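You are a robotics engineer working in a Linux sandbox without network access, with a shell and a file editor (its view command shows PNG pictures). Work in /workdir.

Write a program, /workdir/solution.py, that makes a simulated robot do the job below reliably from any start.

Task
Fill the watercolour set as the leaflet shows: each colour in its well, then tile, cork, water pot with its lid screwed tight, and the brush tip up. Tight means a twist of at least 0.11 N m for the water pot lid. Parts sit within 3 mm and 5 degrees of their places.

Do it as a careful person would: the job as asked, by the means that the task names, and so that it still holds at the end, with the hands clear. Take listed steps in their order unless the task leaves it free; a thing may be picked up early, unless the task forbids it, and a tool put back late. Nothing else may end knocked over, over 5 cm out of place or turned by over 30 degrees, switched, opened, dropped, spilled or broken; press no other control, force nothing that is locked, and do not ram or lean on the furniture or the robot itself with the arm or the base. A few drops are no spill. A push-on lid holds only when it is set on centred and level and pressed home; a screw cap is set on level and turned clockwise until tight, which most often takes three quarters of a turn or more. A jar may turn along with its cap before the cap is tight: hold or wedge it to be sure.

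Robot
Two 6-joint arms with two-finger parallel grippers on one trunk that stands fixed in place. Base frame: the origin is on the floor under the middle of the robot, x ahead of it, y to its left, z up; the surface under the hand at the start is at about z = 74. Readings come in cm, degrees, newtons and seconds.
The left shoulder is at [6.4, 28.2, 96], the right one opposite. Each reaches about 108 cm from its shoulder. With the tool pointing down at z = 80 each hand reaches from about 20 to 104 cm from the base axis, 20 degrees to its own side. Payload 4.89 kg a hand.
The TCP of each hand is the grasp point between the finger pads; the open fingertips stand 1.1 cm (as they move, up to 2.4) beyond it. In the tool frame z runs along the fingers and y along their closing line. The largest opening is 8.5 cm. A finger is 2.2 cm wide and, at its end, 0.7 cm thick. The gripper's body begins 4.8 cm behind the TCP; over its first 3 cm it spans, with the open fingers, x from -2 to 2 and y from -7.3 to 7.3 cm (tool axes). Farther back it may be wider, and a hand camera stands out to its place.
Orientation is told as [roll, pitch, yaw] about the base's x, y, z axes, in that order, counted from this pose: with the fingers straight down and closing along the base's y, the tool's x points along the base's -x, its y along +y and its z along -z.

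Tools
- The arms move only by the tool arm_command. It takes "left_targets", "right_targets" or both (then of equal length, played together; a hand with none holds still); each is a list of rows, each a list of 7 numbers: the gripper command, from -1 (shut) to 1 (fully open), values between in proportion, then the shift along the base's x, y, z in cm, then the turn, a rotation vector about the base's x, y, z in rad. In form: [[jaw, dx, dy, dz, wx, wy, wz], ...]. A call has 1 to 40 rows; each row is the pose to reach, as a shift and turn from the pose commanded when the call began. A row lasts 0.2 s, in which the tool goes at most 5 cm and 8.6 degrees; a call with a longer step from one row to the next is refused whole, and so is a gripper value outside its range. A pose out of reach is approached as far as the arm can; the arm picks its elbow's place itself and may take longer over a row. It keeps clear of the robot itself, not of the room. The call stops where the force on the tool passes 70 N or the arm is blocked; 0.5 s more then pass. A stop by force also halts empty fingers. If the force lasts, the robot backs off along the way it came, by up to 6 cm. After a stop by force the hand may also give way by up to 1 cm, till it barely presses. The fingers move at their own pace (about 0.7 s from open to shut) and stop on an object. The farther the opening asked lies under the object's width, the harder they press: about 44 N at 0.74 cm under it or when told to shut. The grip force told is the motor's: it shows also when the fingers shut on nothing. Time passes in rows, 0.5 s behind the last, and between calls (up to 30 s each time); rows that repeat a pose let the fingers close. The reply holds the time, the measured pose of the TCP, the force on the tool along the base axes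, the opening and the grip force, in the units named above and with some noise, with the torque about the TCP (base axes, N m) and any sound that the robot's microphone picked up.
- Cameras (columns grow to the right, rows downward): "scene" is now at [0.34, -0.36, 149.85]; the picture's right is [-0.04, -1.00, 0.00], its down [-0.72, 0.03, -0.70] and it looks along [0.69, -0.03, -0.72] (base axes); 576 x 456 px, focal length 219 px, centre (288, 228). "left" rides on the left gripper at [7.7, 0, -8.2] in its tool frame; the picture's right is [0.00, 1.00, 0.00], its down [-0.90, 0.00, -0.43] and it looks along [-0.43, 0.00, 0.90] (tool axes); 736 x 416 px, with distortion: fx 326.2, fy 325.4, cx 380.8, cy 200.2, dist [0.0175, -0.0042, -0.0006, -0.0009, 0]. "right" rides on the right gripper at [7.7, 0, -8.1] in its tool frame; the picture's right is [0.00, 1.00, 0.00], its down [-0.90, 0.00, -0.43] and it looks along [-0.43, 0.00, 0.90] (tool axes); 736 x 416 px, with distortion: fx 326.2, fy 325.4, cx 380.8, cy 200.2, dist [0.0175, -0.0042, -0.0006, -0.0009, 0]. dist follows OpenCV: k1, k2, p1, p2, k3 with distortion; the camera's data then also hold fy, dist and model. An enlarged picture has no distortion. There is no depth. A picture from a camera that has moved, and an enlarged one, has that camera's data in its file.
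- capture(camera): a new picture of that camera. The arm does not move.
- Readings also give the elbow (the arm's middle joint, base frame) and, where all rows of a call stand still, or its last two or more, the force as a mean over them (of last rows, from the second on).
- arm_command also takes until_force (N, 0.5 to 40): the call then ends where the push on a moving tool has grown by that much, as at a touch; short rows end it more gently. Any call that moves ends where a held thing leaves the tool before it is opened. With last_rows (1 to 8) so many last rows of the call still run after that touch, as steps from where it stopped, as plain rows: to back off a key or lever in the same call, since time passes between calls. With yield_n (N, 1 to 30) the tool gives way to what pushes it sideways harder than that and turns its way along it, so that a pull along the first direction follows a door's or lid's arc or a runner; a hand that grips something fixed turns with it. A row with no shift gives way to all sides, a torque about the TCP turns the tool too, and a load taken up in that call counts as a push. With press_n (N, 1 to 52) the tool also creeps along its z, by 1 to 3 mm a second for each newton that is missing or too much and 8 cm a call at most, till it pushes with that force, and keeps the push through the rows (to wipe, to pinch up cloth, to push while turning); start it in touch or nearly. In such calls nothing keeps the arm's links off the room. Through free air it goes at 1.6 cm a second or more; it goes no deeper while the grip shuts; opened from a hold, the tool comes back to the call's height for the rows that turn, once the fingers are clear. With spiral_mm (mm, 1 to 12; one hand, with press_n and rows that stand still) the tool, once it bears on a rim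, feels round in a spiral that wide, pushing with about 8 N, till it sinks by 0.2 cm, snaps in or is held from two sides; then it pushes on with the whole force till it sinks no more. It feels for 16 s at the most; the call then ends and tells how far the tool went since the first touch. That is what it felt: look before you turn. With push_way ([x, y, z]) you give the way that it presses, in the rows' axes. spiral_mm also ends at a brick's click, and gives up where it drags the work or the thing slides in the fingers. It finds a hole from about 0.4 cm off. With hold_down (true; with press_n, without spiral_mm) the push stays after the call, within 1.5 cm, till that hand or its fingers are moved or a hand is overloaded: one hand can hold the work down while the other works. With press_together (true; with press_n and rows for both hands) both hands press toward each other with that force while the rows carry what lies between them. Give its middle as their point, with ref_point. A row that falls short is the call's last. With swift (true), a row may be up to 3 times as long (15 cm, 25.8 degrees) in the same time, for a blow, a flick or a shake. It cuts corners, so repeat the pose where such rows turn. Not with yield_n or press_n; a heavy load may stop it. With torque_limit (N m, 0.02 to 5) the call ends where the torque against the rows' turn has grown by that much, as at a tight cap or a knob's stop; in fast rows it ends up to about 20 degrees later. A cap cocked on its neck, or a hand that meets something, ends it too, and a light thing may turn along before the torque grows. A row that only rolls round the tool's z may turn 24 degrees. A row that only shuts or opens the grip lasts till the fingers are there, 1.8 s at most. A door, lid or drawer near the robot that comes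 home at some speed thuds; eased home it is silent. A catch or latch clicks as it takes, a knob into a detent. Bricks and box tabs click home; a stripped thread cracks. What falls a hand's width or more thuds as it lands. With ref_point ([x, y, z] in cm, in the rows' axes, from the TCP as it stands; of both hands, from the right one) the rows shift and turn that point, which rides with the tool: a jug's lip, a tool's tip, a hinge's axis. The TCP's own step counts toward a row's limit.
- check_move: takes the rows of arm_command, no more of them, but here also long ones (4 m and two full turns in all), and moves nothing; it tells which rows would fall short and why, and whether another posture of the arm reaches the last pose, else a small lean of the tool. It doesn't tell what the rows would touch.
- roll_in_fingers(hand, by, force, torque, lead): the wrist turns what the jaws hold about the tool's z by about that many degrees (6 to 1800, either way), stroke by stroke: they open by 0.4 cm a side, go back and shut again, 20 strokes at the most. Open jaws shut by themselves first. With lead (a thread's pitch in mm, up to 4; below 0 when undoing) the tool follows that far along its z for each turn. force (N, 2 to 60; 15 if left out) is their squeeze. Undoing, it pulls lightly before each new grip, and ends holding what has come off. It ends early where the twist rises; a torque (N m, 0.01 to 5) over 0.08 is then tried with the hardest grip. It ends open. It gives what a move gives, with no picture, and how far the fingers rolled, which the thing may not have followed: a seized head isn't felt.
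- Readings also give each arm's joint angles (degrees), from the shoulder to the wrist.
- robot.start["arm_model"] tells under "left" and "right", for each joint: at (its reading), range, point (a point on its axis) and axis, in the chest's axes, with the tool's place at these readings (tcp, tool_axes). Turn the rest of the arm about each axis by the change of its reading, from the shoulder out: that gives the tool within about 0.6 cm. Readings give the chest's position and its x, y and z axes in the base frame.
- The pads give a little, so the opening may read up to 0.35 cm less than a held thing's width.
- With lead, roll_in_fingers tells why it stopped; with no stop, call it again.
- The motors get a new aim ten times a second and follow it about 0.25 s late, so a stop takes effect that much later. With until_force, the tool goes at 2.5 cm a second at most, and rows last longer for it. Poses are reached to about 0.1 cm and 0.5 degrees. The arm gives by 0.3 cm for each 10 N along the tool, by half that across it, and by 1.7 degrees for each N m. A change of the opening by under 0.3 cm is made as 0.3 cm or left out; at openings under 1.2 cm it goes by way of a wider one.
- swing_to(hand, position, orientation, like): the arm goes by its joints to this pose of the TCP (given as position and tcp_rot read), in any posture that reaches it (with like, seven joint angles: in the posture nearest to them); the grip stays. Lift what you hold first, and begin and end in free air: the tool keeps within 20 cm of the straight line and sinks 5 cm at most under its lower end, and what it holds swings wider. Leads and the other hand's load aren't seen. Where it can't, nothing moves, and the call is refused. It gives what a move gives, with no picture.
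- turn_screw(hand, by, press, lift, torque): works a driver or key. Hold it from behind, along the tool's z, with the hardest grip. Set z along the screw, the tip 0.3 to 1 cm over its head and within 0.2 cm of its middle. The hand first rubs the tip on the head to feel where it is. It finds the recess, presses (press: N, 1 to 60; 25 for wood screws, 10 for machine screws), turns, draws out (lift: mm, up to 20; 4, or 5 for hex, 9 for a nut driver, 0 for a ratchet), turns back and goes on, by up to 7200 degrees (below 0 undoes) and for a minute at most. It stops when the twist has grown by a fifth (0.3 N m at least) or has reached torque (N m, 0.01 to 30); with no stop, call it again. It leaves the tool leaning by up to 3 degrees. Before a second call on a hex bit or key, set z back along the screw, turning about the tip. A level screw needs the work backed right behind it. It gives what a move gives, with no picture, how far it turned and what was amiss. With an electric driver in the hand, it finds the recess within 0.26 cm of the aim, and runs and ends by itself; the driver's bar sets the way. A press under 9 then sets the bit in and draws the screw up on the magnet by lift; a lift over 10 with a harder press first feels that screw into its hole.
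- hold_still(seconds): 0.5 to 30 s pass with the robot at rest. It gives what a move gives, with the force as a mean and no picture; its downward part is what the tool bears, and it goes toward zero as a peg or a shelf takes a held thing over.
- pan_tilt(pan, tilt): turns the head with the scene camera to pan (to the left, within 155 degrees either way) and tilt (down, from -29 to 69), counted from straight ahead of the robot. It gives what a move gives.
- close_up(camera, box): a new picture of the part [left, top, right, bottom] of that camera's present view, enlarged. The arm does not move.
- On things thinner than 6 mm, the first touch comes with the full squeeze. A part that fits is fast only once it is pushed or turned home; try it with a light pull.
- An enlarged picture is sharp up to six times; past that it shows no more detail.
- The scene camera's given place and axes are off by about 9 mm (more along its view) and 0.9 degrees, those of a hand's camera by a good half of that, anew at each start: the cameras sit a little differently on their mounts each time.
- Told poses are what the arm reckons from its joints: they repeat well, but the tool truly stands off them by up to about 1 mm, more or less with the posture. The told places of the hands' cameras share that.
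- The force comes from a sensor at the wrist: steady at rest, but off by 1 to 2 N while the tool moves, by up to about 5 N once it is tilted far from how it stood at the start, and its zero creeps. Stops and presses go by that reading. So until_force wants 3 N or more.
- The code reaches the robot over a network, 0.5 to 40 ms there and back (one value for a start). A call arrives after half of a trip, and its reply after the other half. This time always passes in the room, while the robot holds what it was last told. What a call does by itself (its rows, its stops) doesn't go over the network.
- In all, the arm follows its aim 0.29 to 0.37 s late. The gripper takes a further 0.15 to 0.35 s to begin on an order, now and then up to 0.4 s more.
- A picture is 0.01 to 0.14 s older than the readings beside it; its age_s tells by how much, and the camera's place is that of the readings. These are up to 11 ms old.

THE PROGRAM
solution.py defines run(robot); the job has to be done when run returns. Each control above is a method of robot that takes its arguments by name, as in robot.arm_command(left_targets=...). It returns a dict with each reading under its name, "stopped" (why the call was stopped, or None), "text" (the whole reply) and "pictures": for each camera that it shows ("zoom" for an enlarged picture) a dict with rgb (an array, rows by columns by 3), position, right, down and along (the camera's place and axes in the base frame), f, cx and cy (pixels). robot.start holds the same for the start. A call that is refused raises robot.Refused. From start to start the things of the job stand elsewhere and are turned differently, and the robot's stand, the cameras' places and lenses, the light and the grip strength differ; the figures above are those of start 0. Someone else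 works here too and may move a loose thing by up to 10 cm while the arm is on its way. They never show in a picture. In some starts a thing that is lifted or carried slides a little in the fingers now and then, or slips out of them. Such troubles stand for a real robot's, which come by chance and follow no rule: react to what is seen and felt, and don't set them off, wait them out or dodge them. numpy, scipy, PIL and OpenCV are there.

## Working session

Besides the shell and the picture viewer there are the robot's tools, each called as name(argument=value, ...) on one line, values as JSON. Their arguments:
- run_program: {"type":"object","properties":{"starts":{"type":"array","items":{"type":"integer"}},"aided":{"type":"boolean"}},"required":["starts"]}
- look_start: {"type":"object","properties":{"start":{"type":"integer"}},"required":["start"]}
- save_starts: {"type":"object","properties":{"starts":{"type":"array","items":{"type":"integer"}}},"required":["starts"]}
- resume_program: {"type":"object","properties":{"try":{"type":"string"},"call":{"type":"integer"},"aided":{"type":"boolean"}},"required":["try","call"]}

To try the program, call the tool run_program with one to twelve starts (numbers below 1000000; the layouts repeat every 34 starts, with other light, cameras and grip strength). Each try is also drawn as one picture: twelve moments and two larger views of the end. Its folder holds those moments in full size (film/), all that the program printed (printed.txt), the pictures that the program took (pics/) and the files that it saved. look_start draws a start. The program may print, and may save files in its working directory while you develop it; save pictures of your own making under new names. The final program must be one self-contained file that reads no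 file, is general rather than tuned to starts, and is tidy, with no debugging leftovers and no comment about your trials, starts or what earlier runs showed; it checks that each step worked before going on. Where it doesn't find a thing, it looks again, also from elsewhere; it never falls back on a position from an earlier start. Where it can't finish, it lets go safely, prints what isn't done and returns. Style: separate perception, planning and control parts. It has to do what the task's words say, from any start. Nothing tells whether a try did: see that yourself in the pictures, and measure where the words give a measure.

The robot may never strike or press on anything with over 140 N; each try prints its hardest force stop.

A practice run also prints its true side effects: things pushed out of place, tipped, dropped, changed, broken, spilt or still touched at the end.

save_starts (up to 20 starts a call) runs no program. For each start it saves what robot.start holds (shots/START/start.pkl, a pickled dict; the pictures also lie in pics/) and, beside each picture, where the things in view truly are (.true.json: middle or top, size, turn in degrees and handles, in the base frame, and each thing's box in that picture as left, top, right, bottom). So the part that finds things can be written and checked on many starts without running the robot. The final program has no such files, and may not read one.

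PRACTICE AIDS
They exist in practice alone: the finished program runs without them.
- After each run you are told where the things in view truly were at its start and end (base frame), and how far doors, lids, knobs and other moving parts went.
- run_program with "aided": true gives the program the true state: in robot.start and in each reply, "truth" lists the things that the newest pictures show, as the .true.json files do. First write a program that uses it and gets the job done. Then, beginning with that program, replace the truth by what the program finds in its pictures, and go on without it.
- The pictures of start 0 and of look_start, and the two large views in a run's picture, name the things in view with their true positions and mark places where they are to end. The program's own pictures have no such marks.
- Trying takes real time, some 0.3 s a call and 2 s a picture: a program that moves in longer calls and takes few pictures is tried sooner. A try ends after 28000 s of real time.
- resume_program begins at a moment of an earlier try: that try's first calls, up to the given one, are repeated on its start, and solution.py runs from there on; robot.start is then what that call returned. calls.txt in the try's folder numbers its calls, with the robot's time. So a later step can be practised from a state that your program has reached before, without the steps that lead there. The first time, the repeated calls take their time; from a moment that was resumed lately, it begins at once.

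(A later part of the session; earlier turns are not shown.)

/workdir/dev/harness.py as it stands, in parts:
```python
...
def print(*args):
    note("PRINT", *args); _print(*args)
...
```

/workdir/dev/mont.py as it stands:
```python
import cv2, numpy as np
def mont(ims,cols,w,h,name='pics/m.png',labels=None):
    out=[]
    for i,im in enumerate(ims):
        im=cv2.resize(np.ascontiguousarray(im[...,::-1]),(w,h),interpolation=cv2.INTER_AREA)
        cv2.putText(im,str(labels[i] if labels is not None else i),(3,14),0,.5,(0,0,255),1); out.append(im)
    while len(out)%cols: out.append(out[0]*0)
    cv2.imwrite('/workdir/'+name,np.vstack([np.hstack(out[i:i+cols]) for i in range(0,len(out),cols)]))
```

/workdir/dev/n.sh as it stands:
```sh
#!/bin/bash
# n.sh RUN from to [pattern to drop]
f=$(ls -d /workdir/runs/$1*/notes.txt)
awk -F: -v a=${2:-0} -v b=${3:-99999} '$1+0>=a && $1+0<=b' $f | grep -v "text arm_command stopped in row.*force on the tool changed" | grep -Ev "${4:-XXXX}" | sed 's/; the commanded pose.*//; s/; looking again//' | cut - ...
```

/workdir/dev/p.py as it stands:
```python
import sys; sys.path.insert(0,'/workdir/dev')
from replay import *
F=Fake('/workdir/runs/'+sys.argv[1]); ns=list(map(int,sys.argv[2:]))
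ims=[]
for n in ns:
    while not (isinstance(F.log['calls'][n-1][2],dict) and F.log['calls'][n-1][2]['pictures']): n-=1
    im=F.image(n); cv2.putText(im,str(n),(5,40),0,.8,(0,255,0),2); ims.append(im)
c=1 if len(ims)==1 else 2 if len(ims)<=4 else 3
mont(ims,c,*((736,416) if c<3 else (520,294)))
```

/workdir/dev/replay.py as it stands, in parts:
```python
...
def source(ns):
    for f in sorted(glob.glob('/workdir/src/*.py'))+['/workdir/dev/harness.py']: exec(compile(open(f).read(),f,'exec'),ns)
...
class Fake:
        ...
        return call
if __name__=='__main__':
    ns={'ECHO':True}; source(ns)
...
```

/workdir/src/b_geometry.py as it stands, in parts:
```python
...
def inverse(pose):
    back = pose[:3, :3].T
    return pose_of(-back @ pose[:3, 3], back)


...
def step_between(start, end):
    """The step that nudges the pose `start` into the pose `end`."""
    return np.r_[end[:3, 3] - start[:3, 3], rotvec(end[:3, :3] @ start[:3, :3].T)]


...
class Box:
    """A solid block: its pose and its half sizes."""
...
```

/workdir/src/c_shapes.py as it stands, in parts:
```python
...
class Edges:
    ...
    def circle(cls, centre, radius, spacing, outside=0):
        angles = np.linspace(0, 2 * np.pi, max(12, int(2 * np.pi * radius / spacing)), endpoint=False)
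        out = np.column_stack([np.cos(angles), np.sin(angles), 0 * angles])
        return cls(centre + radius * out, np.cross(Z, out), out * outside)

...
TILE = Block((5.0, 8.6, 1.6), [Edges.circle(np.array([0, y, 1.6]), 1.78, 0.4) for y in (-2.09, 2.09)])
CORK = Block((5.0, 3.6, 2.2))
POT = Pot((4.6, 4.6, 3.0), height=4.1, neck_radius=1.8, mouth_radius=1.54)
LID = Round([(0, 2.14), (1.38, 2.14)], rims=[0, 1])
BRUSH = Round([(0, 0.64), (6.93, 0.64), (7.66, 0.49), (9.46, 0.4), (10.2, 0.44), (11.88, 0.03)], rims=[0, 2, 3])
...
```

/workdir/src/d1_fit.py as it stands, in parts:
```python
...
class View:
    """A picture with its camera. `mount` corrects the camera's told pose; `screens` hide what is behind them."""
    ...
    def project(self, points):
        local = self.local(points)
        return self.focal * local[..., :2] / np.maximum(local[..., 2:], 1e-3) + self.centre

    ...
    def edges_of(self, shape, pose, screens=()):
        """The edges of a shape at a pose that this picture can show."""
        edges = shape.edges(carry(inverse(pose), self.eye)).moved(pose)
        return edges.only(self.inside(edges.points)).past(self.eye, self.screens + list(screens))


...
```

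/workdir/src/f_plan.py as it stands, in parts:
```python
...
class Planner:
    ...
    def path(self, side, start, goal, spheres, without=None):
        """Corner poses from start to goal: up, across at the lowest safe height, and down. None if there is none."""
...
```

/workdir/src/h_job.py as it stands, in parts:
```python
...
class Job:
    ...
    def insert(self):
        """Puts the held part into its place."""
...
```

```bash
cd /workdir && head -c 9000 runs/010_start42/notes.txt | cut -c1-200
```

```text
6: find_set 0.94 0.86
38: calibration [0.93 0.90 0.94 0.98 0.96 0.92 0.98 0.94 0.93 0.95 0.93]
38: holder [74.61 -16.95 77.04] 0.09 board [78.10 -16.94 74.84] 0.07
38: seen lid(89.73,-52.92,75.55 h-23 t0) 0.98 
38: seen pan(95.18,11.36,74.88 h123 t21) 0.94 [1.02 0.69 0.35]
38: seen pot(76.67,-50.38,76.40 h-72 t1) 0.93 
38: seen pan(54.98,-37.01,74.81 h-117 t2) 0.92 [0.60 0.34 0.75]
38: seen pan(63.98,-37.63,75.72 h-31 t4) 0.92 [0.39 0.74 0.27]
38: seen pan(67.28,10.55,75.84 h175 t1) 0.92 [0.29 0.26 0.24]
38: seen pan(90.74,0.92,75.73 h-72 t7) 0.91 [0.23 0.68 0.71]
38: seen pan(75.50,-36.94,75.65 h179 t1) 0.89 [0.68 0.66 0.70]
38: seen pan(56.28,-6.47,74.70 h-32 t2) 0.89 [1.02 0.66 0.81]
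38: seen brush(90.34,-17.88,76.06 h-2 t88) 0.87 
38: seen pan(79.29,9.80,75.71 h-11 t2) 0.87 [0.62 0.36 0.23]
38: seen pan(75.65,-59.65,74.71 h-139 t5) 0.86 [0.87 0.22 0.23]
38: seen cork(90.35,-6.12,75.86 h-27 t0) 0.85 
38: seen tile(79.96,17.90,75.98 h-174 t180) 1.00 
38: seen pan(64.86,17.06,75.75 h-28 t3) 0.80 [0.31 0.43 0.83]
38: seen pan(60.61,-53.96,75.42 h90 t93) 0.94 [0.83 0.70 0.32]
38: seen pan(83.42,-51.16,75.65 h-83 t6) 0.75 [0.99 0.86 0.68]
43: inspect pan(75.65,-59.65,74.71 h-139 t5) [0.76 0.98] pan(75.70,-59.70,74.76 h-139 t1)
43: colours [[0.70 0.23 0.24] [0.77 0.27 0.28]] red [1.91 18.46]
43: transfer red right 4.21 4.40 2.60 <75.7,-59.7,77.3 h-139 z[-0.0, 0.01, -1.0]> None
45: last look [0.78 0.98 0.92] 0.91 [-0.1 -0.0 -0.0mm -0.2 0.3 -0.2d]
47: gripped 2.58 2.60 39.30 [0.1 -0.6 -0.2mm 0.1 -0.3 0.3d]
49: in hand [0.71] [0.0 -0.1 -0.0mm -0.2 0.0 -0.2d]
51: in hand [0.69] [-0.9 -0.0 0.0mm 0.1 0.0 -0.2d]
51: holder [0.93] [0.8 -0.4 0.2mm 0.1 -0.0 0.0d]
53: in hand [0.68] [-0.0 -0.0 0.0mm 0.1 0.0 -0.0d]
53: holder [0.95] [-0.2 -0.1 0.1mm 0.1 0.0 0.0d]
54:   text arm_command stopped in row 14 (right hand): the force on the tool changed by as much as was asked; the commanded pose now lies on the row's line, as far along as the tool got
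54: down [0.20 0.10 1.80] [0.7 -0.2 1.0mm 0.2 0.1 0.1d]
57: holder [0.94] [0.1 0.2 -0.1mm 0.1 -0.0 0.0d]
58: seated red 0.99 0.99 [-0.2 0.1 0.1mm -0.0 -0.0 0.0d] [-0.8 0.0 0.9mm -0.1 0.6 0.0d]
63: inspect pan(95.18,11.36,74.88 h123 t21) [0.87 0.90] pan(94.49,11.22,75.33 h122 t20)
63: colours [[0.90 0.48 0.22] [0.93 0.50 0.16]] orange [2.42 19.48]
63: transfer orange left 10.80 4.40 2.60 <94.5,12.4,77.7 h133 z[0.04, -0.49, -0.87]> <76.1,3.1,74.8 h-180 z[0.0, 0.0, 1.0]>
65: last look [0.87 0.90 0.01] 0.03 [-0.5 -0.1 0.0mm 0.0 -0.0 0.1d]
65: PRINT orange: the part isn't where it was measured; looking again
77: gone pan(94.49,11.22,75.33 h122 t20) None 0.06
77: seen pan(103.73,13.07,74.77 h-54 t5) 0.89 [1.04 0.62 0.25]
77: seen pan(100.98,11.83,75.25 h-70 t19) 0.66 [0.86 0.85 0.82]
77: seen cork(76.96,-14.18,79.30 h178 t92) 0.74 
81: inspect pan(103.73,13.07,74.77 h-54 t5) [0.93 0.74] pan(103.81,12.98,74.73 h-54 t1)
81: colours [[0.93 0.50 0.25] [0.93 0.51 0.24]] orange [1.33 21.68]
81: PRINT orange: no grip on the part is free; looking again
97: inspect pan(103.81,12.98,74.73 h-54 t1) [0.92 0.70] pan(103.78,12.99,74.78 h126 t2)
97: colours [[0.93 0.50 0.24] [0.90 0.49 0.23]] orange [1.48 20.55]
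97: PRINT orange: no grip on the part is free; looking again
113: inspect pan(103.78,12.99,74.78 h126 t2) [0.95 0.74] pan(103.83,12.99,74.72 h126 t1)
113: colours [[0.94 0.51 0.24] [0.94 0.51 0.23]] orange [1.45 19.89]
113: PRINT orange: no grip on the part is free; looking again
125: seen cork(76.26,9.61,77.22 h-5 t96) 0.67 
129: inspect pan(103.83,12.99,74.72 h126 t1) [0.91 0.70] pan(103.90,12.94,74.63 h126 t0)
129: colours [[0.92 0.50 0.24] [0.95 0.51 0.24]] orange [1.44 19.48]
129: PRINT orange: no grip on the part is free; looking again
145: inspect pan(103.90,12.94,74.63 h126 t0) [0.94 0.68] pan(103.80,12.99,74.74 h126 t1)
145: colours [[0.92 0.50 0.24] [0.90 0.48 0.22]] orange [1.49 19.06]
145: PRINT orange: no grip on the part is free; looking again
161: inspect pan(103.80,12.99,74.74 h126 t1) [0.85 0.65] pan(103.85,12.93,74.71 h125 t1)
161: colours [[0.93 0.50 0.24] [0.92 0.49 0.22]] orange [1.48 18.83]
161: PRINT orange: no grip on the part is free; looking again
177: inspect pan(103.85,12.93,74.71 h125 t1) [0.92 0.70] pan(103.89,12.96,74.66 h125 t1)
177: colours [[0.92 0.50 0.24] [0.92 0.49 0.23]] orange [1.49 18.62]
177: PRINT orange: no grip on the part is free; looking again
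193: inspect pan(103.89,12.96,74.66 h125 t1) [0.88 0.72] pan(103.79,12.99,74.75 h126 t1)
193: colours [[0.92 0.50 0.25] [0.90 0.49 0.22]] orange [1.53 18.41]
193: PRINT orange: no grip on the part is free; looking again
209: inspect pan(103.79,12.99,74.75 h126 t1) [0.96 0.74] pan(103.79,13.01,74.75 h126 t2)
209: colours [[0.93 0.50 0.25] [0.91 0.48 0.22]] orange [1.54 18.27]
209: PRINT orange: no grip on the part is free; looking again
225: inspect pan(60.61,-53.96,75.42 h90 t93) [0.92 0.73] pan(60.75,-54.02,75.30 h-92 t90)
225: colours [[0.87 0.72 0.33] None] yellow [5.88 12.01]
225: transfer yellow right 15.51 5.80 4.00 <59.0,-54.0,76.7 h-2 z[0.62, -0.02, -0.78]> <68.1,-45.0,74.8 h90 z[0.0, 0.0, 1.0]>
227: last look [0.73 0.64 0.79] 0.74 [0.4 0.2 1.0mm -0.0 0.3 -0.0d]
229: gripped 4.01 4.00 39.20 [-0.8 0.4 0.5mm -0.2 0.0 -0.0d]
231: in hand [0.94] [-2.4 -0.1 -0.0mm 0.0 0.0 -0.1d]
234: in hand [1.00] [0.2 -0.1 0.1mm -0.0 -0.0 0.0d]
235:   text arm_command stopped in row 11 (right hand): the force on the tool changed by as much as was asked; the commanded pose now lies on the row's line, as far along as the tool got
241: inspect pan(68.13,-44.95,75.54 h90 t0) [0.97 0.98] pan(68.20,-44.94,75.63 h-90 t1)
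241: colours [[1.00 0.83 0.24] [1.00 0.94 0.41]] yellow [4.43 20.38]
241: transfer yellow right 2.58 4.40 2.60 <68.2,-44.9,77.8 h90 z[-0.01, -0.0, -1.0]> None
243: last look [0.97 0.98 0.91] 0.91 [-0.0 -0.0 0.0mm -0.2 0.0 0.0d]
245: gripped 2.58 2.60 39.20 [-0.4 -0.3 -0.3mm -0.1 0.2 -0.1d]
247: in hand [0.64] [-0.8 -0.2 0.0mm -0.1 -0.0 0.0d]
249: in hand [0.67] [-1.1 -0.1 1.9mm -0.0 0.0 0.3d]
249: holder [0.92] [0.2 -0.1 -0.3mm -0.0 0.0 0.0d]
251: in hand [0.71] [-0.1 -0.1 -0.0mm -0.0 -0.0 0.0d]
251: holder [0.93] [-0.1 -0.1 0.2mm -0.0 -0.0 -0.0d]
252:   text arm_command stopped in row 13 (right hand): the force on the tool changed by as much as was asked; the commanded pose now lies on the row's line, as far along as the tool got
252: down [0.90 0.10 1.40] [0.8 0.2 1.5mm 0.1 -0.2 -0.1d]
255: holder [0.96] [-0.1 0.3 -0.3mm 0.0 -0.0 -0.0d]
256: seated yellow 0.99 0.99 [-0.2 0.4 0.2mm -0.0 -0.1 0.0d] [-0.7 0.3 1.1mm -0.1 0.2 0.0d]
260: inspect pan(64.86,17.06,75.75 h-28 t3) [0.87 0.98] pan(64.94,17.02,75.68 h152 t1)
260: colours [[0.59 0.63 0.91] [0.31 0.41 0.79]] blue [3.89 25.09]
260: transfer blue right 2.19 4.40 2.60 <64.9,17.0,77.8 h152 z[-0.0, -0.01, -1.0]> None
262: last look [0.88 0.98 0.99] 0.99 [0.0 0.2 -0.2mm 0.3 0.3 -0.0d]
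264: gripped 2.58 2.60 39.30 [-0.6 -0.7 0.1mm -0.1 0.3 0.2d]
266: in hand [0.72] [-0.3 -0.2 0.0mm 0.0 0.0 -0.3d]
268: in hand [0.76] [0.0 0.0 0.0mm -0.1 0.0 0.0d]
268: holder [0.94] [-0.1 0.0 0.2mm 0.1 -0.0 0.0d]
270: in hand [0.77] [-0.0 0.0 0.0mm -0.0 0.0 0.0d]
270: holder [0.92] [-0.1 -0.1 0.2mm 0.1 -0.0 0.0d]
271:   text arm_command stopped in row 13 (right hand): the force on the tool changed by as much as was asked; the commanded pose now lies on the row's line, as far along as the tool got
271: down [-0.20 -0.10 1.00] [0.2 -0.3 2.3mm 0.2 -0.1 -0.2d]
274: holder [0.93] [0.1 -0.0 0.1mm 0.1 -0.0 -0.0d]
275: seated blue 1.00 1.00 [0.3 -0.4 0.1mm 0.0 0.1 -0.3d] [-0.4 -0.4 1.0mm 0.0 0.8 -0.3d]
279: inspect pan(54.98,-37.01,74.81 h-117 t2) [0.98 0.93] pan(55.13,-37.05,74.76 h-116 t1)
279: colours [[0.55 0.42 0.66] [0.41 0.27 0.61]] purple [2.64 17.56]
279: transfer purple right 2.35 4.40 2.60 <55.2,-37.1,76.9 h-116 z[-0.02, 0.01, -1.0]> None
281: last look [0.98 0.94 0.80] 0.87 [0.3 -0.0 -0.1mm -0.2 -0.0 0.4d]
283: gripped 2.58 2.60 39.70 [-0.1 0.1 -0.6mm -0.1 0.2 0.2d]
285: in hand [0.63] [-0.4 -0.2 0.0mm -0.0 0.0 -0.1d]
287: in hand [0.71] [-0.2 -0.1 0.0mm 0.2 -0.0 -0.1d]
287: holder [0.95] [0.0 0.0 -0.0mm 0.1 0.0 0.0d]
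289: in hand [0.72] [-0.0 0.0 0.0mm 0.1 0.0 0.0d]
289: holder [0.91] [-0.1 -0.1 -0.1mm 0.1 0.0 -0.0d]
290:   text arm_command stopped in row 13 (right hand): the force on the tool changed by as much as was asked; the commanded pose now lies on the row's line, as far along as the tool got
290: down [0.80 -0.30 0.90] [0.0 0.6 3.1mm -0.3 -0.2 -0.2d]
293: holder [0.92] [0.0 0.2 -0.0mm 0.1 -0.0 -0.0d]
294: seated purple 0.99 0.98 [0.2 0.4 0.2mm -0.0 0.0 0.1d] [-0.7 0.5 1.3mm 0.6 1.1 0.1d]
298: inspect pan(56.28,-6.47,74.70 h-32 t2) [0.85 0.91] pan(56.33,-6.53,74.77 h147 t1)
298: colours [[0.98 0.73 0.84] [0.87 0.45 0.63]] pink [5.08 20.55]
298: transfer pink right 2.28 4.40 2.60 <56.3,-6.6,76.9 h147 z[-0.01, 0.01, -1.0]> None
300: last look [0.96 0.81 0.96] 0.95 [-0.1 0.2 -0.4mm -0.0 -0.2 0.1d]
302: gripped 2.58 2.60 32.40 [0.3 0.3 0.5mm -0.1 -0.1 0.1d]
304: in hand [0.73] [-0.6 -0.3 -0.0mm 
```

```bash
cd /workdir && head -c 2500 dev/t8.py; echo ------; head -c 2500 dev/t9.py; echo -----; cat runs/010_start34/printed.txt; grep -n "tile" runs/010_start42/notes.txt | cut -c1-170 | head -24
```

```text
import sys; sys.path.insert(0,'/workdir/dev')
from replay import *
ns={}; source(ns); globals().update({k:v for k,v in ns.items() if k not in('print','run')})
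F=Fake(sys.argv[1]); L=F.log
def tool(r,s): return pose_of(r[s+'_position'],Rotation.from_euler('xyz',r[s+'_tcp_rot'],degrees=True).as_matrix()@TOOL_DOWN)
cmd={s:tool(L['start'],s) for s in SIDES}
for i,(n,kw,r) in enumerate(L['calls'][:int(sys.argv[2])]):
    if n=='arm_command':
        s='left' if 'left_targets' in kw else 'right'; rows=np.array(kw[s+'_targets'])
        cmd[s]=nudged(cmd[s],rows[-1,1:])
        if r['stopped']: cmd[s]=tool(r,s)
        print(i+1,s[0],len(rows),'move',_fmt(rows[-1,1:]),'err',_fmt(step_between(cmd[s],tool(r,s))),'STOP' if r['stopped'] else '', r['clock'])
------
import sys; sys.path.insert(0,'/workdir/dev')
from replay import *
ns={'ECHO':False}; source(ns); 
keep={}
orig=ns['calibrate']
def spy(views,fits,guess):
    keep.update(views=views,fits=fits,guess=guess); raise End()
ns['calibrate']=spy
try: ns['_run'](ns['_Recorder'](Fake(sys.argv[1],60)))
except End: pass
globals().update({k:v for k,v in ns.items() if k not in('print','run')})
views,fits,guess=keep['views'],keep['fits'],keep['guess']
def cal(zs,scale=1.0):
    cameras = sorted({view.camera for view in views})
    weights = [np.linalg.cholesky(np.linalg.inv(np.linalg.inv(fit.information) + np.linalg.inv(leeway(0.04, 0.06)))).T for fit in fits]
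    spreads = [np.repeat([0.9, 0.016] if camera == "scene" else [0.5, 0.009], 3) for camera in cameras]
    def unpack(values):
        mounts = {camera: nudged(np.eye(4), step) for camera, step in zip(cameras, values[4:].reshape(-1, 6))}
        return nudged(guess, np.r_[values[:3], 0, 0, values[3]]), mounts
    def errors(values):
        holder, mounts = unpack(values)
        seen = [weight @ step_between(fit.pose, view.told @ inverse(mounts[view.camera]) @ inverse(view.told) @ holder) for view, fit, weight in zip(views, fits, weights)]
        return np.r_[np.concatenate(seen), values[4:] / np.concatenate(spreads),(holder[2,3]-77.1)/zs]
    r=least_squares(errors, np.zeros(4 + 6 * len(cameras)), x_scale="jac")
    h,m=unpack(r.x); C=np.linalg.inv(r.jac.T@r.jac)
    print('cost',r.cost,h[:3,3].round(2),heading(h),'sd',np.sqrt(np.diag(C))[:3].round(3)); 
    for c in cameras: print(c,_fmt(step_between(np.eye(4),m[c])))
    for view,fit in zip(views,fits): print(view.camera,_fmt(step_between(fit.pose, view.told @ inverse(m[view.camera]) @ inverse(view.told) @ h)), 'up in cam',view.told[2,:3].round(2), round(np.linalg.norm(view.eye-h[:3,3])))
cal(10); cal(.01)
-----
purple: the hand didn't arrive (stopped in row 18 (right hand): the held thing left the tool; the commanded pose is now the measured one); looking again
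brown: the part doesn't sit in its place; looking again
lid: the lid doesn't go over the neck; looking again
lid: the lid doesn't go over the neck; looking again
brush: the part doesn't sit in its place; looking again
The set is filled.
real 631 cpu 63
17:38: seen tile(79.96,17.90,75.98 h-174 t180) 1.00 
317:694: inspect tile(79.96,17.90,75.98 h-174 t180) [0.75 0.81] tile(80.20,17.91,75.71 h-174 t180)
318:694: transfer tile left 110.86 6.80 5.00 <80.0,19.7,77.4 h97 z[-0.08, 0.7, -0.71]> <55.3,7.0,78.2 h90 z[1.0, 0.0, 0.0]>
324:709: inspect tile(56.06,7.03,78.24 h90 t90) [0.76 0.38] tile(56.11,7.02,78.33 h90 t90)
325:709: PRINT tile: the part isn't where it was seen; looking again
327:725: inspect tile(56.06,7.03,78.24 h90 t90) [0.69 0.45] tile(56.13,7.00,78.30 h90 t90)
328:725: PRINT tile: the part isn't where it was seen; looking again
329:741: inspect tile(56.06,7.03,78.24 h90 t90) [0.41 0.76] tile(56.17,7.06,78.33 h90 t90)
330:741: PRINT tile: the part isn't where it was seen; looking again
331:793: PRINT tile: the part isn't in sight; looking again
332:809: inspect tile(56.06,7.03,78.24 h90 t90) [0.65 0.38] tile(56.10,6.99,78.32 h90 t90)
333:809: PRINT tile: the part isn't where it was seen; looking again
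334:825: inspect tile(56.06,7.03,78.24 h90 t90) [0.37 0.71] tile(56.15,7.07,78.35 h90 t90)
335:825: PRINT tile: the part isn't where it was seen; looking again
337:877: PRINT tile: the part isn't in sight; looking again
340:893: inspect tile(56.06,7.03,78.24 h90 t90) [0.69 0.36] tile(56.11,7.02,78.33 h90 t90)
341:893: PRINT tile: the part isn't where it was seen; looking again
342:909: inspect tile(56.06,7.03,78.24 h90 t90) [0.48 0.59] tile(56.15,7.08,78.30 h91 t90)
343:909: PRINT tile: the part isn't where it was seen; looking again
519:1462: PRINT tile: the part isn't in sight; looking again
521:1478: inspect tile(56.06,7.03,78.24 h90 t90) [0.68 0.48] tile(56.11,7.00,78.33 h90 t90)
522:1478: PRINT tile: the part isn't where it was seen; looking again
525:1494: inspect tile(56.06,7.03,78.24 h90 t90) [0.37 0.71] tile(56.14,7.05,78.35 h90 t90)
526:1494: PRINT tile: the part isn't where it was seen; looking again
```

```bash
cd /workdir && grep -n "transfer lid" runs/010_start34/notes.txt | cut -c1-80; W=150 dev/n.sh 010_start34 388 510 'holder|seen|colours|text' | head -90
```

```text
236:353: transfer lid right 0.72 6.08 4.28 <80.9,-40.8,77.5 h171 z[-0.02, 0.02, 
254:383: transfer lid right 0.83 6.08 4.28 <61.0,-14.9,76.5 h-164 z[0.01, 0.01, 
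270:413: transfer lid right 0.63 6.08 4.28 <61.1,-15.0,76.6 h-170 z[-0.02, 0.0, 
389: in hand [0.87] [0.1 0.8 -0.0mm 0.2 -0.0 -0.0d]
391: in hand [0.84] [0.1 -0.0 -0.1mm 0.0 -0.1 -0.0d]
391: pot [0.90] [0.1 0.1 0.0mm 0.0 -0.0 -0.0d]
393: in hand [0.82] [0.1 -0.0 -0.1mm 0.1 -0.0 -0.0d]
393: pot [0.92] [-0.0 -0.0 -0.0mm -0.0 -0.0 -0.1d]
394: down [-0.20 -0.20 2.00] [0.1 0.3 10.1mm 0.1 -0.2 0.1d]
394: PRINT lid: the lid doesn't go over the neck
397: in hand [0.86] [-0.2 -0.0 0.1mm -0.2 0.1 0.0d]
413: inspect lid(61.10,-14.93,74.71 h0 t0) [0.98 0.96] lid(61.08,-14.97,74.75 h160 t1)
413: transfer lid right 0.63 6.08 4.28 <61.1,-15.0,76.6 h-170 z[-0.02, 0.0, -1.0]> None
415: last look [0.98 0.96 0.99] 0.99 [0.3 0.0 -0.1mm -0.1 -0.1 0.0d]
417: gripped 4.23 4.28 33.20 [-0.2 -0.1 0.0mm -0.0 0.2 -0.3d]
419: in hand [0.85] [0.3 0.7 0.0mm -0.0 -0.0 0.0d]
421: in hand [0.75] [-0.1 -0.1 0.0mm -0.5 0.0 -0.0d]
421: pot [0.90] [0.1 0.0 0.0mm -0.0 -0.0 0.0d]
423: in hand [0.76] [-0.1 -0.0 0.1mm -0.2 0.0 -0.0d]
423: pot [0.90] [-0.1 -0.0 0.0mm 0.0 -0.0 0.1d]
424: down [0.00 -0.30 2.00] [0.3 -0.6 4.7mm -0.0 0.1 0.1d]
425: stroke <74.0,-13.1,82.4 h-161 z[0.0, -0.01, -1.0]> [0.30 0.10 3.90] 0.02
426: stroke <74.1,-13.1,82.3 h84 z[-0.01, 0.01, -1.0]> [2.60 0.00 3.70] 0.02
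427: stroke <74.1,-13.1,82.3 h54 z[-0.0, 0.01, -1.0]> [2.70 0.20 3.50] 0.02
431: stroke <74.1,-13.1,82.3 h-18 z[-0.0, -0.0, -1.0]> [0.40 0.10 1.30] 0.00
432: stroke <74.0,-13.1,82.2 h-133 z[0.0, 0.0, -1.0]> [-0.20 0.50 4.00] 0.01
433: stroke <74.0,-13.1,82.1 h113 z[0.0, 0.0, -1.0]> [0.10 2.70 4.10] 0.02
435: twist 0.07 <74.1,-13.1,82.1 h77 z[0.0, -0.0, -1.0]>
436: twist 0.12 <74.1,-13.1,82.1 h76 z[0.0, -0.0, -1.0]>
437: twist 0.13 <74.1,-13.1,82.1 h75 z[0.0, -0.0, -1.0]>
438: twist 0.13 <74.1,-13.1,82.1 h74 z[0.0, -0.0, -1.0]>
439: twist 0.15 <74.1,-13.1,82.1 h73 z[0.0, -0.0, -1.0]>
440: twist 0.17 <74.1,-13.1,82.1 h72 z[0.0, -0.0, -1.0]>
441: held twist 0.16
445: seated lid 0.93 0.92 [0.1 0.3 -0.1mm -0.1 -0.0 0.0d] [0.0 0.1 -0.3mm 0.2 -0.2 -0.0d]
449: inspect brush(95.38,-7.85,76.13 h-2 t88) [0.93 0.86] brush(94.83,-7.81,76.51 h1 t90)
449: transfer brush right 11.43 3.08 1.28 <94.7,-6.6,77.6 h-85 z[0.05, 0.71, -0.7]> None
451: last look [0.94 0.91 0.90] 0.99 [0.6 -0.1 -0.4mm -0.6 -0.0 -0.3d]
453: gripped 1.28 1.28 27.20 [0.3 -0.2 0.5mm -0.1 0.1 0.3d]
455: in hand [0.78] [14.0 0.1 8.0mm 0.1 11.3 0.1d]
457: in hand [0.83] [-4.6 0.1 5.6mm 0.2 -0.0 0.1d]
459: in hand [0.74] [0.1 -0.1 -0.0mm -0.1 -0.0 -0.1d]
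460: down [-3.30 -2.00 0.10] [-0.1 -0.2 12.8mm -0.1 -0.1 0.2d]
461: spiral [-6.20 0.10 6.50] [2.6 -0.4 12.3mm 0.5 0.2 -0.6d]
463: in hand [0.82] [-0.4 0.4 0.0mm 0.4 -0.0 0.2d]
465: in hand [0.81] [-1.3 -0.1 1.9mm 0.0 -0.0 0.0d]
467: in hand [0.90] [0.3 -0.3 -0.0mm -0.3 0.0 -0.2d]
468: down [-3.40 -2.40 0.00] [0.0 -0.2 10.2mm -0.1 -0.0 -0.1d]
472: seated brush 0.59 0.76 [-0.2 -1.0 0.0mm -0.2 0.2 -0.0d] [3.0 -1.6 2.1mm 0.8 -1.0 -0.0d]
472: PRINT brush: the part doesn't sit in its place
481: gone brush(74.22,-18.84,81.58 h-31 t1) None 0.18
481: gone pan(79.26,-0.30,79.36 h-6 t99) None 0.49
485: inspect brush(68.85,-16.41,78.04 h66 t90) [0.90 0.77] brush(69.09,-16.44,77.78 h68 t90)
485: transfer brush right 16.76 1.98 1.28 <69.5,-17.1,79.9 h148 z[0.63, -0.1, -0.77]> None
487: last look [0.85 0.97 0.95] 0.97 [-0.4 -0.6 -0.7mm 0.2 0.4 -0.3d]
489: gripped 1.28 1.28 27.40 [0.1 -0.6 0.1mm -0.2 0.2 -0.1d]
491: in hand [0.90] [-0.6 1.1 -0.1mm -0.2 -0.0 -0.3d]
493: in hand [0.89] [0.1 0.1 -0.0mm -0.0 -0.0 0.0d]
495: in hand [0.91] [-0.0 -0.0 0.0mm 0.0 -0.0 0.0d]
496: down [-4.60 -3.00 -1.30] [0.3 -0.0 0.3mm 0.1 -0.2 -0.1d]
500: seated brush 0.96 0.94 [-0.7 0.4 -0.0mm -0.0 -0.1 0.0d] [-0.6 0.3 -0.6mm -0.4 -0.3 -0.0d]
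508: PRINT The set is filled.
```

```bash
cd /workdir && python3 dev/p.py 010_start34 451 455 457 459 467 495 && W=200 dev/n.sh 010_start34 453 496 'holder|seen|colours|hand|down|inspect|look' | head
```

```text
453: gripped 1.28 1.28 27.20 [0.3 -0.2 0.5mm -0.1 0.1 0.3d]
461:   text arm_command the right tool went since the first touch: [0.28, -0.02, -0.01]
461: spiral [-6.20 0.10 6.50] [2.6 -0.4 12.3mm 0.5 0.2 -0.6d]
472: seated brush 0.59 0.76 [-0.2 -1.0 0.0mm -0.2 0.2 -0.0d] [3.0 -1.6 2.1mm 0.8 -1.0 -0.0d]
481: gone brush(74.22,-18.84,81.58 h-31 t1) None 0.18
481: gone pan(79.26,-0.30,79.36 h-6 t99) None 0.49
485: transfer brush right 16.76 1.98 1.28 <69.5,-17.1,79.9 h148 z[0.63, -0.1, -0.77]> None
489: gripped 1.28 1.28 27.40 [0.1 -0.6 0.1mm -0.2 0.2 -0.1d]
```

View /workdir/pics/m.png

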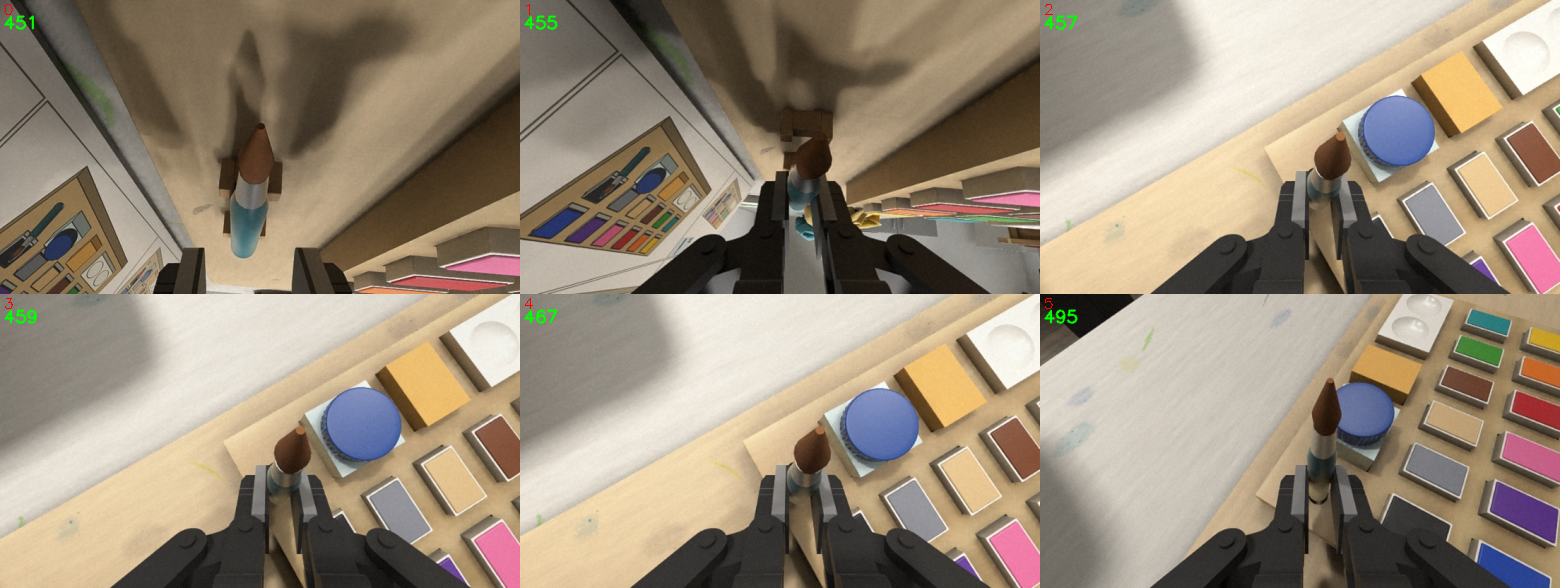

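```bash
cd /workdir && cat > dev/t12.py <<'EOF'
import sys; sys.path.insert(0,'/workdir/dev')
from replay import *
ns={'ECHO':False}; source(ns)
rec=[]
of=ns['fit_pose']
def spy(shape,guess,views,*a,**k):
    f=of(shape,guess,views,*a,**k); rec.append((len(ns['_LOG']['calls']),shape,f,views,a,k)); return f
ns['fit_pose']=spy
oi=ns['fit_in_hand']; hand=[]
def spy2(shape,tool,in_hand,view,screens):
    f=oi(shape,tool,in_hand,view,screens); hand.append((len(ns['_LOG']['calls']),[k for k in 'PAN TILE CORK POT LID BRUSH'.split() if ns[k] is shape][0],tool,in_hand,view,screens,f)); return f
ns['fit_in_hand']=spy2
try: ns['_run'](ns['_Recorder'](Fake('/workdir/runs/'+sys.argv[1],int(sys.argv[2]))))
except End as e: print(e)
def vd(v): return dict(camera=v.camera,focal=v.focal,centre=v.centre,image=(v.image*255).round().astype(np.uint8),size=v.size,told=v.told,pose=v.pose,screens=[(b.pose,b.half) for b in v.screens])
out=[dict(n=n,kind=k,tool=t,in_hand=i,view=vd(v),screens=[(b.pose,b.half) for b in s],pose=f.pose,support=f.support) for n,k,t,i,v,s,f in hand]
br=[dict(n=n,pose=f.pose,views=[vd(v) for v in vs],support=f.support) for n,s,f,vs,a,k in rec if s is ns['BRUSH'] and len(vs)==3]
pickle.dump((out,br),open(f'/workdir/dev/hand_{sys.argv[1]}.pkl','wb'))
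print(len(out),len(br))
EOF
time python3 dev/t12.py 010_start34 510; time python3 dev/t12.py 010_start42 700
```

```text
purple: the hand didn't arrive (stopped in row 18 (right hand): the held thing left the tool; the commanded pose is now the measured one); looking again
brown: the part doesn't sit in its place; looking again
lid: the lid doesn't go over the neck; looking again
lid: the lid doesn't go over the neck; looking again
brush: the part doesn't sit in its place; looking again
The set is filled.
63 2
orange: the part isn't where it was measured; looking again
orange: no grip on the part is free; looking again
orange: no grip on the part is free; looking again
orange: no grip on the part is free; looking again
orange: no grip on the part is free; looking again
orange: no grip on the part is free; looking again
orange: no grip on the part is free; looking again
orange: no grip on the part is free; looking again
orange: no grip on the part is free; looking again
orange: no grip on the part is free; looking again
brown: no grip on the part is free; looking again
brown: no grip on the part is free; looking again
brown: no grip on the part is free; looking again
brown: no grip on the part is free; looking again
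brown: no grip on the part is free; looking again
brown: no grip on the part is free; looking again
brown: no grip on the part is free; looking again
brown: no grip on the part is free; looking again
brown: no grip on the part is free; looking again
brown: no grip on the part is free; looking again
green: the part doesn't go into its place; looking again
beige: the part doesn't sit in its place; looking again
beige: the part doesn't sit in its place; looking again
end
51 0
real	0m55.657s
user	0m53.673s
sys	0m2.637s

real	1m52.022s
user	1m53.935s
sys	0m2.475s
```

```bash
cd /workdir && cat > dev/lib2.py <<'EOF'
import sys; sys.path.insert(0,'/workdir/dev')
from replay import *
ns={'ECHO':False}; source(ns)
globals().update({k:v for k,v in ns.items() if k not in('print','run','__name__')})
fmt=ns['_fmt']
def mkview(d):
    v=View.__new__(View); v.__dict__.update(d); v.image=d['image'].astype(np.float32)/255; v.blurs={}; v.screens=[Box(*b) for b in d['screens']]; return v
def draw(v,shape,pose,screens=(),k=3,half=(110,110)):
    im=cv2.resize((255*np.clip(v.image*1.3,0,1)).astype(np.uint8),None,fx=k,fy=k,interpolation=cv2.INTER_CUBIC)
    pts=v.project(v.edges_of(shape,pose,screens).points)
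    for p in pts: cv2.circle(im,(int((p[0]+.5)*k),int((p[1]+.5)*k)),1,(0,255,0),-1)
    c=(pts.max(0)+pts.min(0))/2 if len(pts) else v.size/2
    return cv2.getRectSubPix(im,(2*half[0]*k,2*half[1]*k),(float(c[0]*k),float(c[1]*k)))
EOF
cat > dev/t13.py <<'EOF'
from lib2 import *
out,br=pickle.load(open('/workdir/dev/hand_010_start34.pkl','rb'))
ims=[]
for o in out:
    if o['kind']=='BRUSH' and o['n'] in (455,467,491,495):
        ims.append(draw(mkview(o['view']),BRUSH,o['pose'],half=(70,100)))
        print(o['n'],fmt(inverse(o['tool'])@o['pose']))
for b in br:
    for v in b['views'][1:]: 
        v=mkview(v); ims.append(draw(v,BRUSH,b['pose'],k=1,half=(210,300)))
mont(ims,4,420,600)
EOF
cd dev && python3 t13.py
```

```text
455 <-1.1,-0.0,4.9 h180 z[0.56, 0.01, -0.83]>
467 <-1.7,-0.0,5.7 h180 z[0.56, 0.01, -0.83]>
491 <-2.9,0.1,4.9 h-180 z[0.79, -0.01, -0.61]>
495 <-2.9,0.1,4.9 h-180 z[0.79, -0.01, -0.61]>
```

View /workdir/pics/m.png

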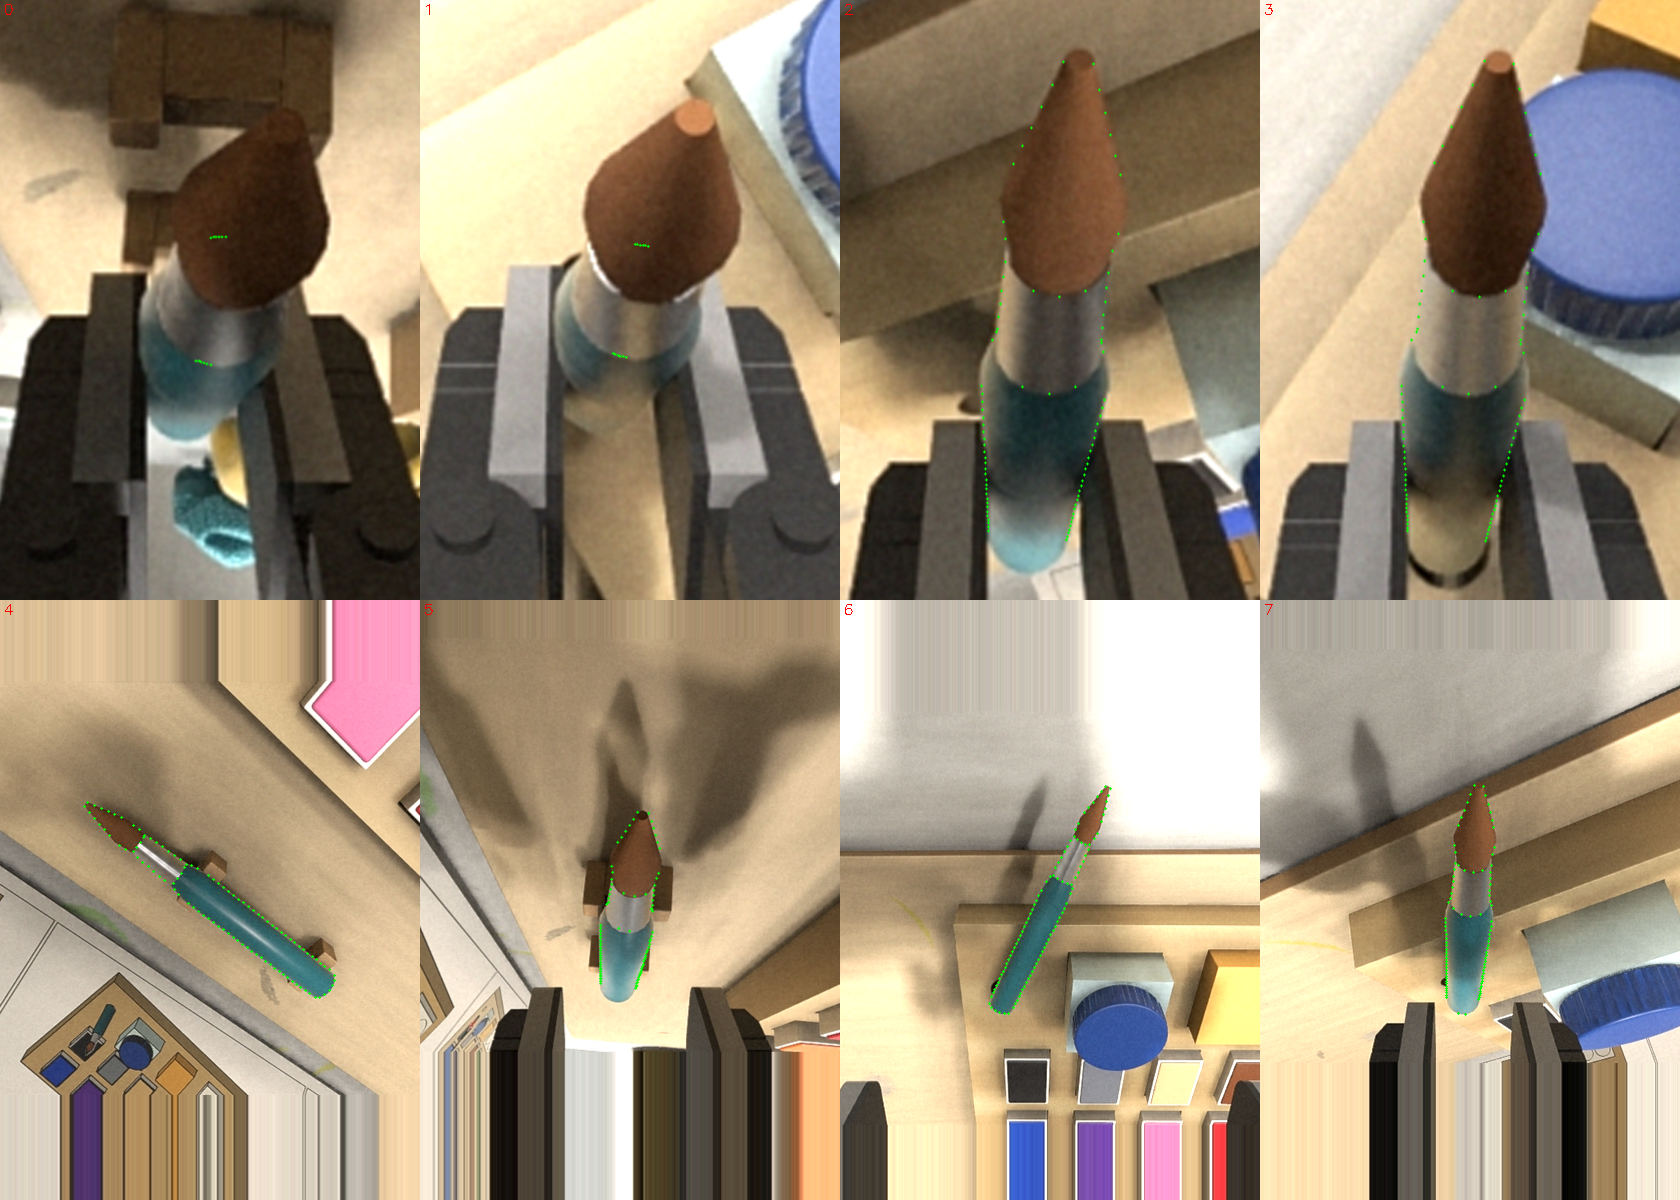

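```bash
cd /workdir && cat > dev/t13.py <<'EOF'
from lib2 import *
ims=[]
for run in ('34','42'):
    out,br=pickle.load(open(f'/workdir/dev/hand_010_start{run}.pkl','rb'))
    for o in out:
        st=step_between(o['in_hand'],inverse(o['tool'])@o['pose'])
        big=np.linalg.norm(st[:3])>.19 or np.linalg.norm(st[3:])>.03
        if big and o['kind']!='BRUSH':
            print(run,o['n'],o['kind'],round(o['support'],2),fmt(st))
            im=draw(mkview(o['view']),ns[o['kind']],o['pose'],[Box(*b) for b in o['screens']],k=2,half=(100,85)); cv2.putText(im,f"{run} {o['n']}",(5,60),0,.8,(0,255,0),2); ims.append(im)
mont(ims[:12],4,400,340)
EOF
cd dev && python3 t13.py
```

```text
34 69 PAN 0.83 [0.1 0.0 2.5mm -0.0 -0.0 -0.0d]
34 202 PAN 0.61 [-2.4 0.3 3.0mm -0.1 1.4 0.0d]
34 224 PAN 0.81 [-0.9 0.2 -1.0mm -0.1 -5.2 0.2d]
34 244 PAN 0.8 [1.3 -0.0 3.5mm 0.1 2.9 -0.0d]
34 361 LID 0.87 [-0.2 0.1 -2.2mm 0.2 -3.4 0.0d]
42 231 PAN 0.94 [-2.4 -0.1 -0.0mm 0.0 0.0 -0.1d]
42 249 PAN 0.67 [-1.1 -0.1 1.9mm -0.0 0.0 0.3d]
42 486 PAN 0.72 [3.8 0.4 -3.5mm 0.1 4.3 -0.1d]
42 507 PAN 0.59 [-5.0 -0.5 4.3mm 0.0 -5.9 -0.2d]
42 554 PAN 0.75 [-0.7 -0.1 2.3mm -0.1 -0.0 -0.1d]
42 613 PAN 0.83 [-2.3 -0.8 4.2mm -0.2 -0.4 -0.0d]
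42 646 PAN 0.74 [8.6 0.5 -3.7mm 0.2 15.9 0.0d]
42 648 PAN 0.81 [11.1 -0.4 -4.5mm -0.1 23.9 0.1d]
42 650 PAN 0.85 [-5.5 0.2 4.2mm -0.0 -0.5 0.1d]
```

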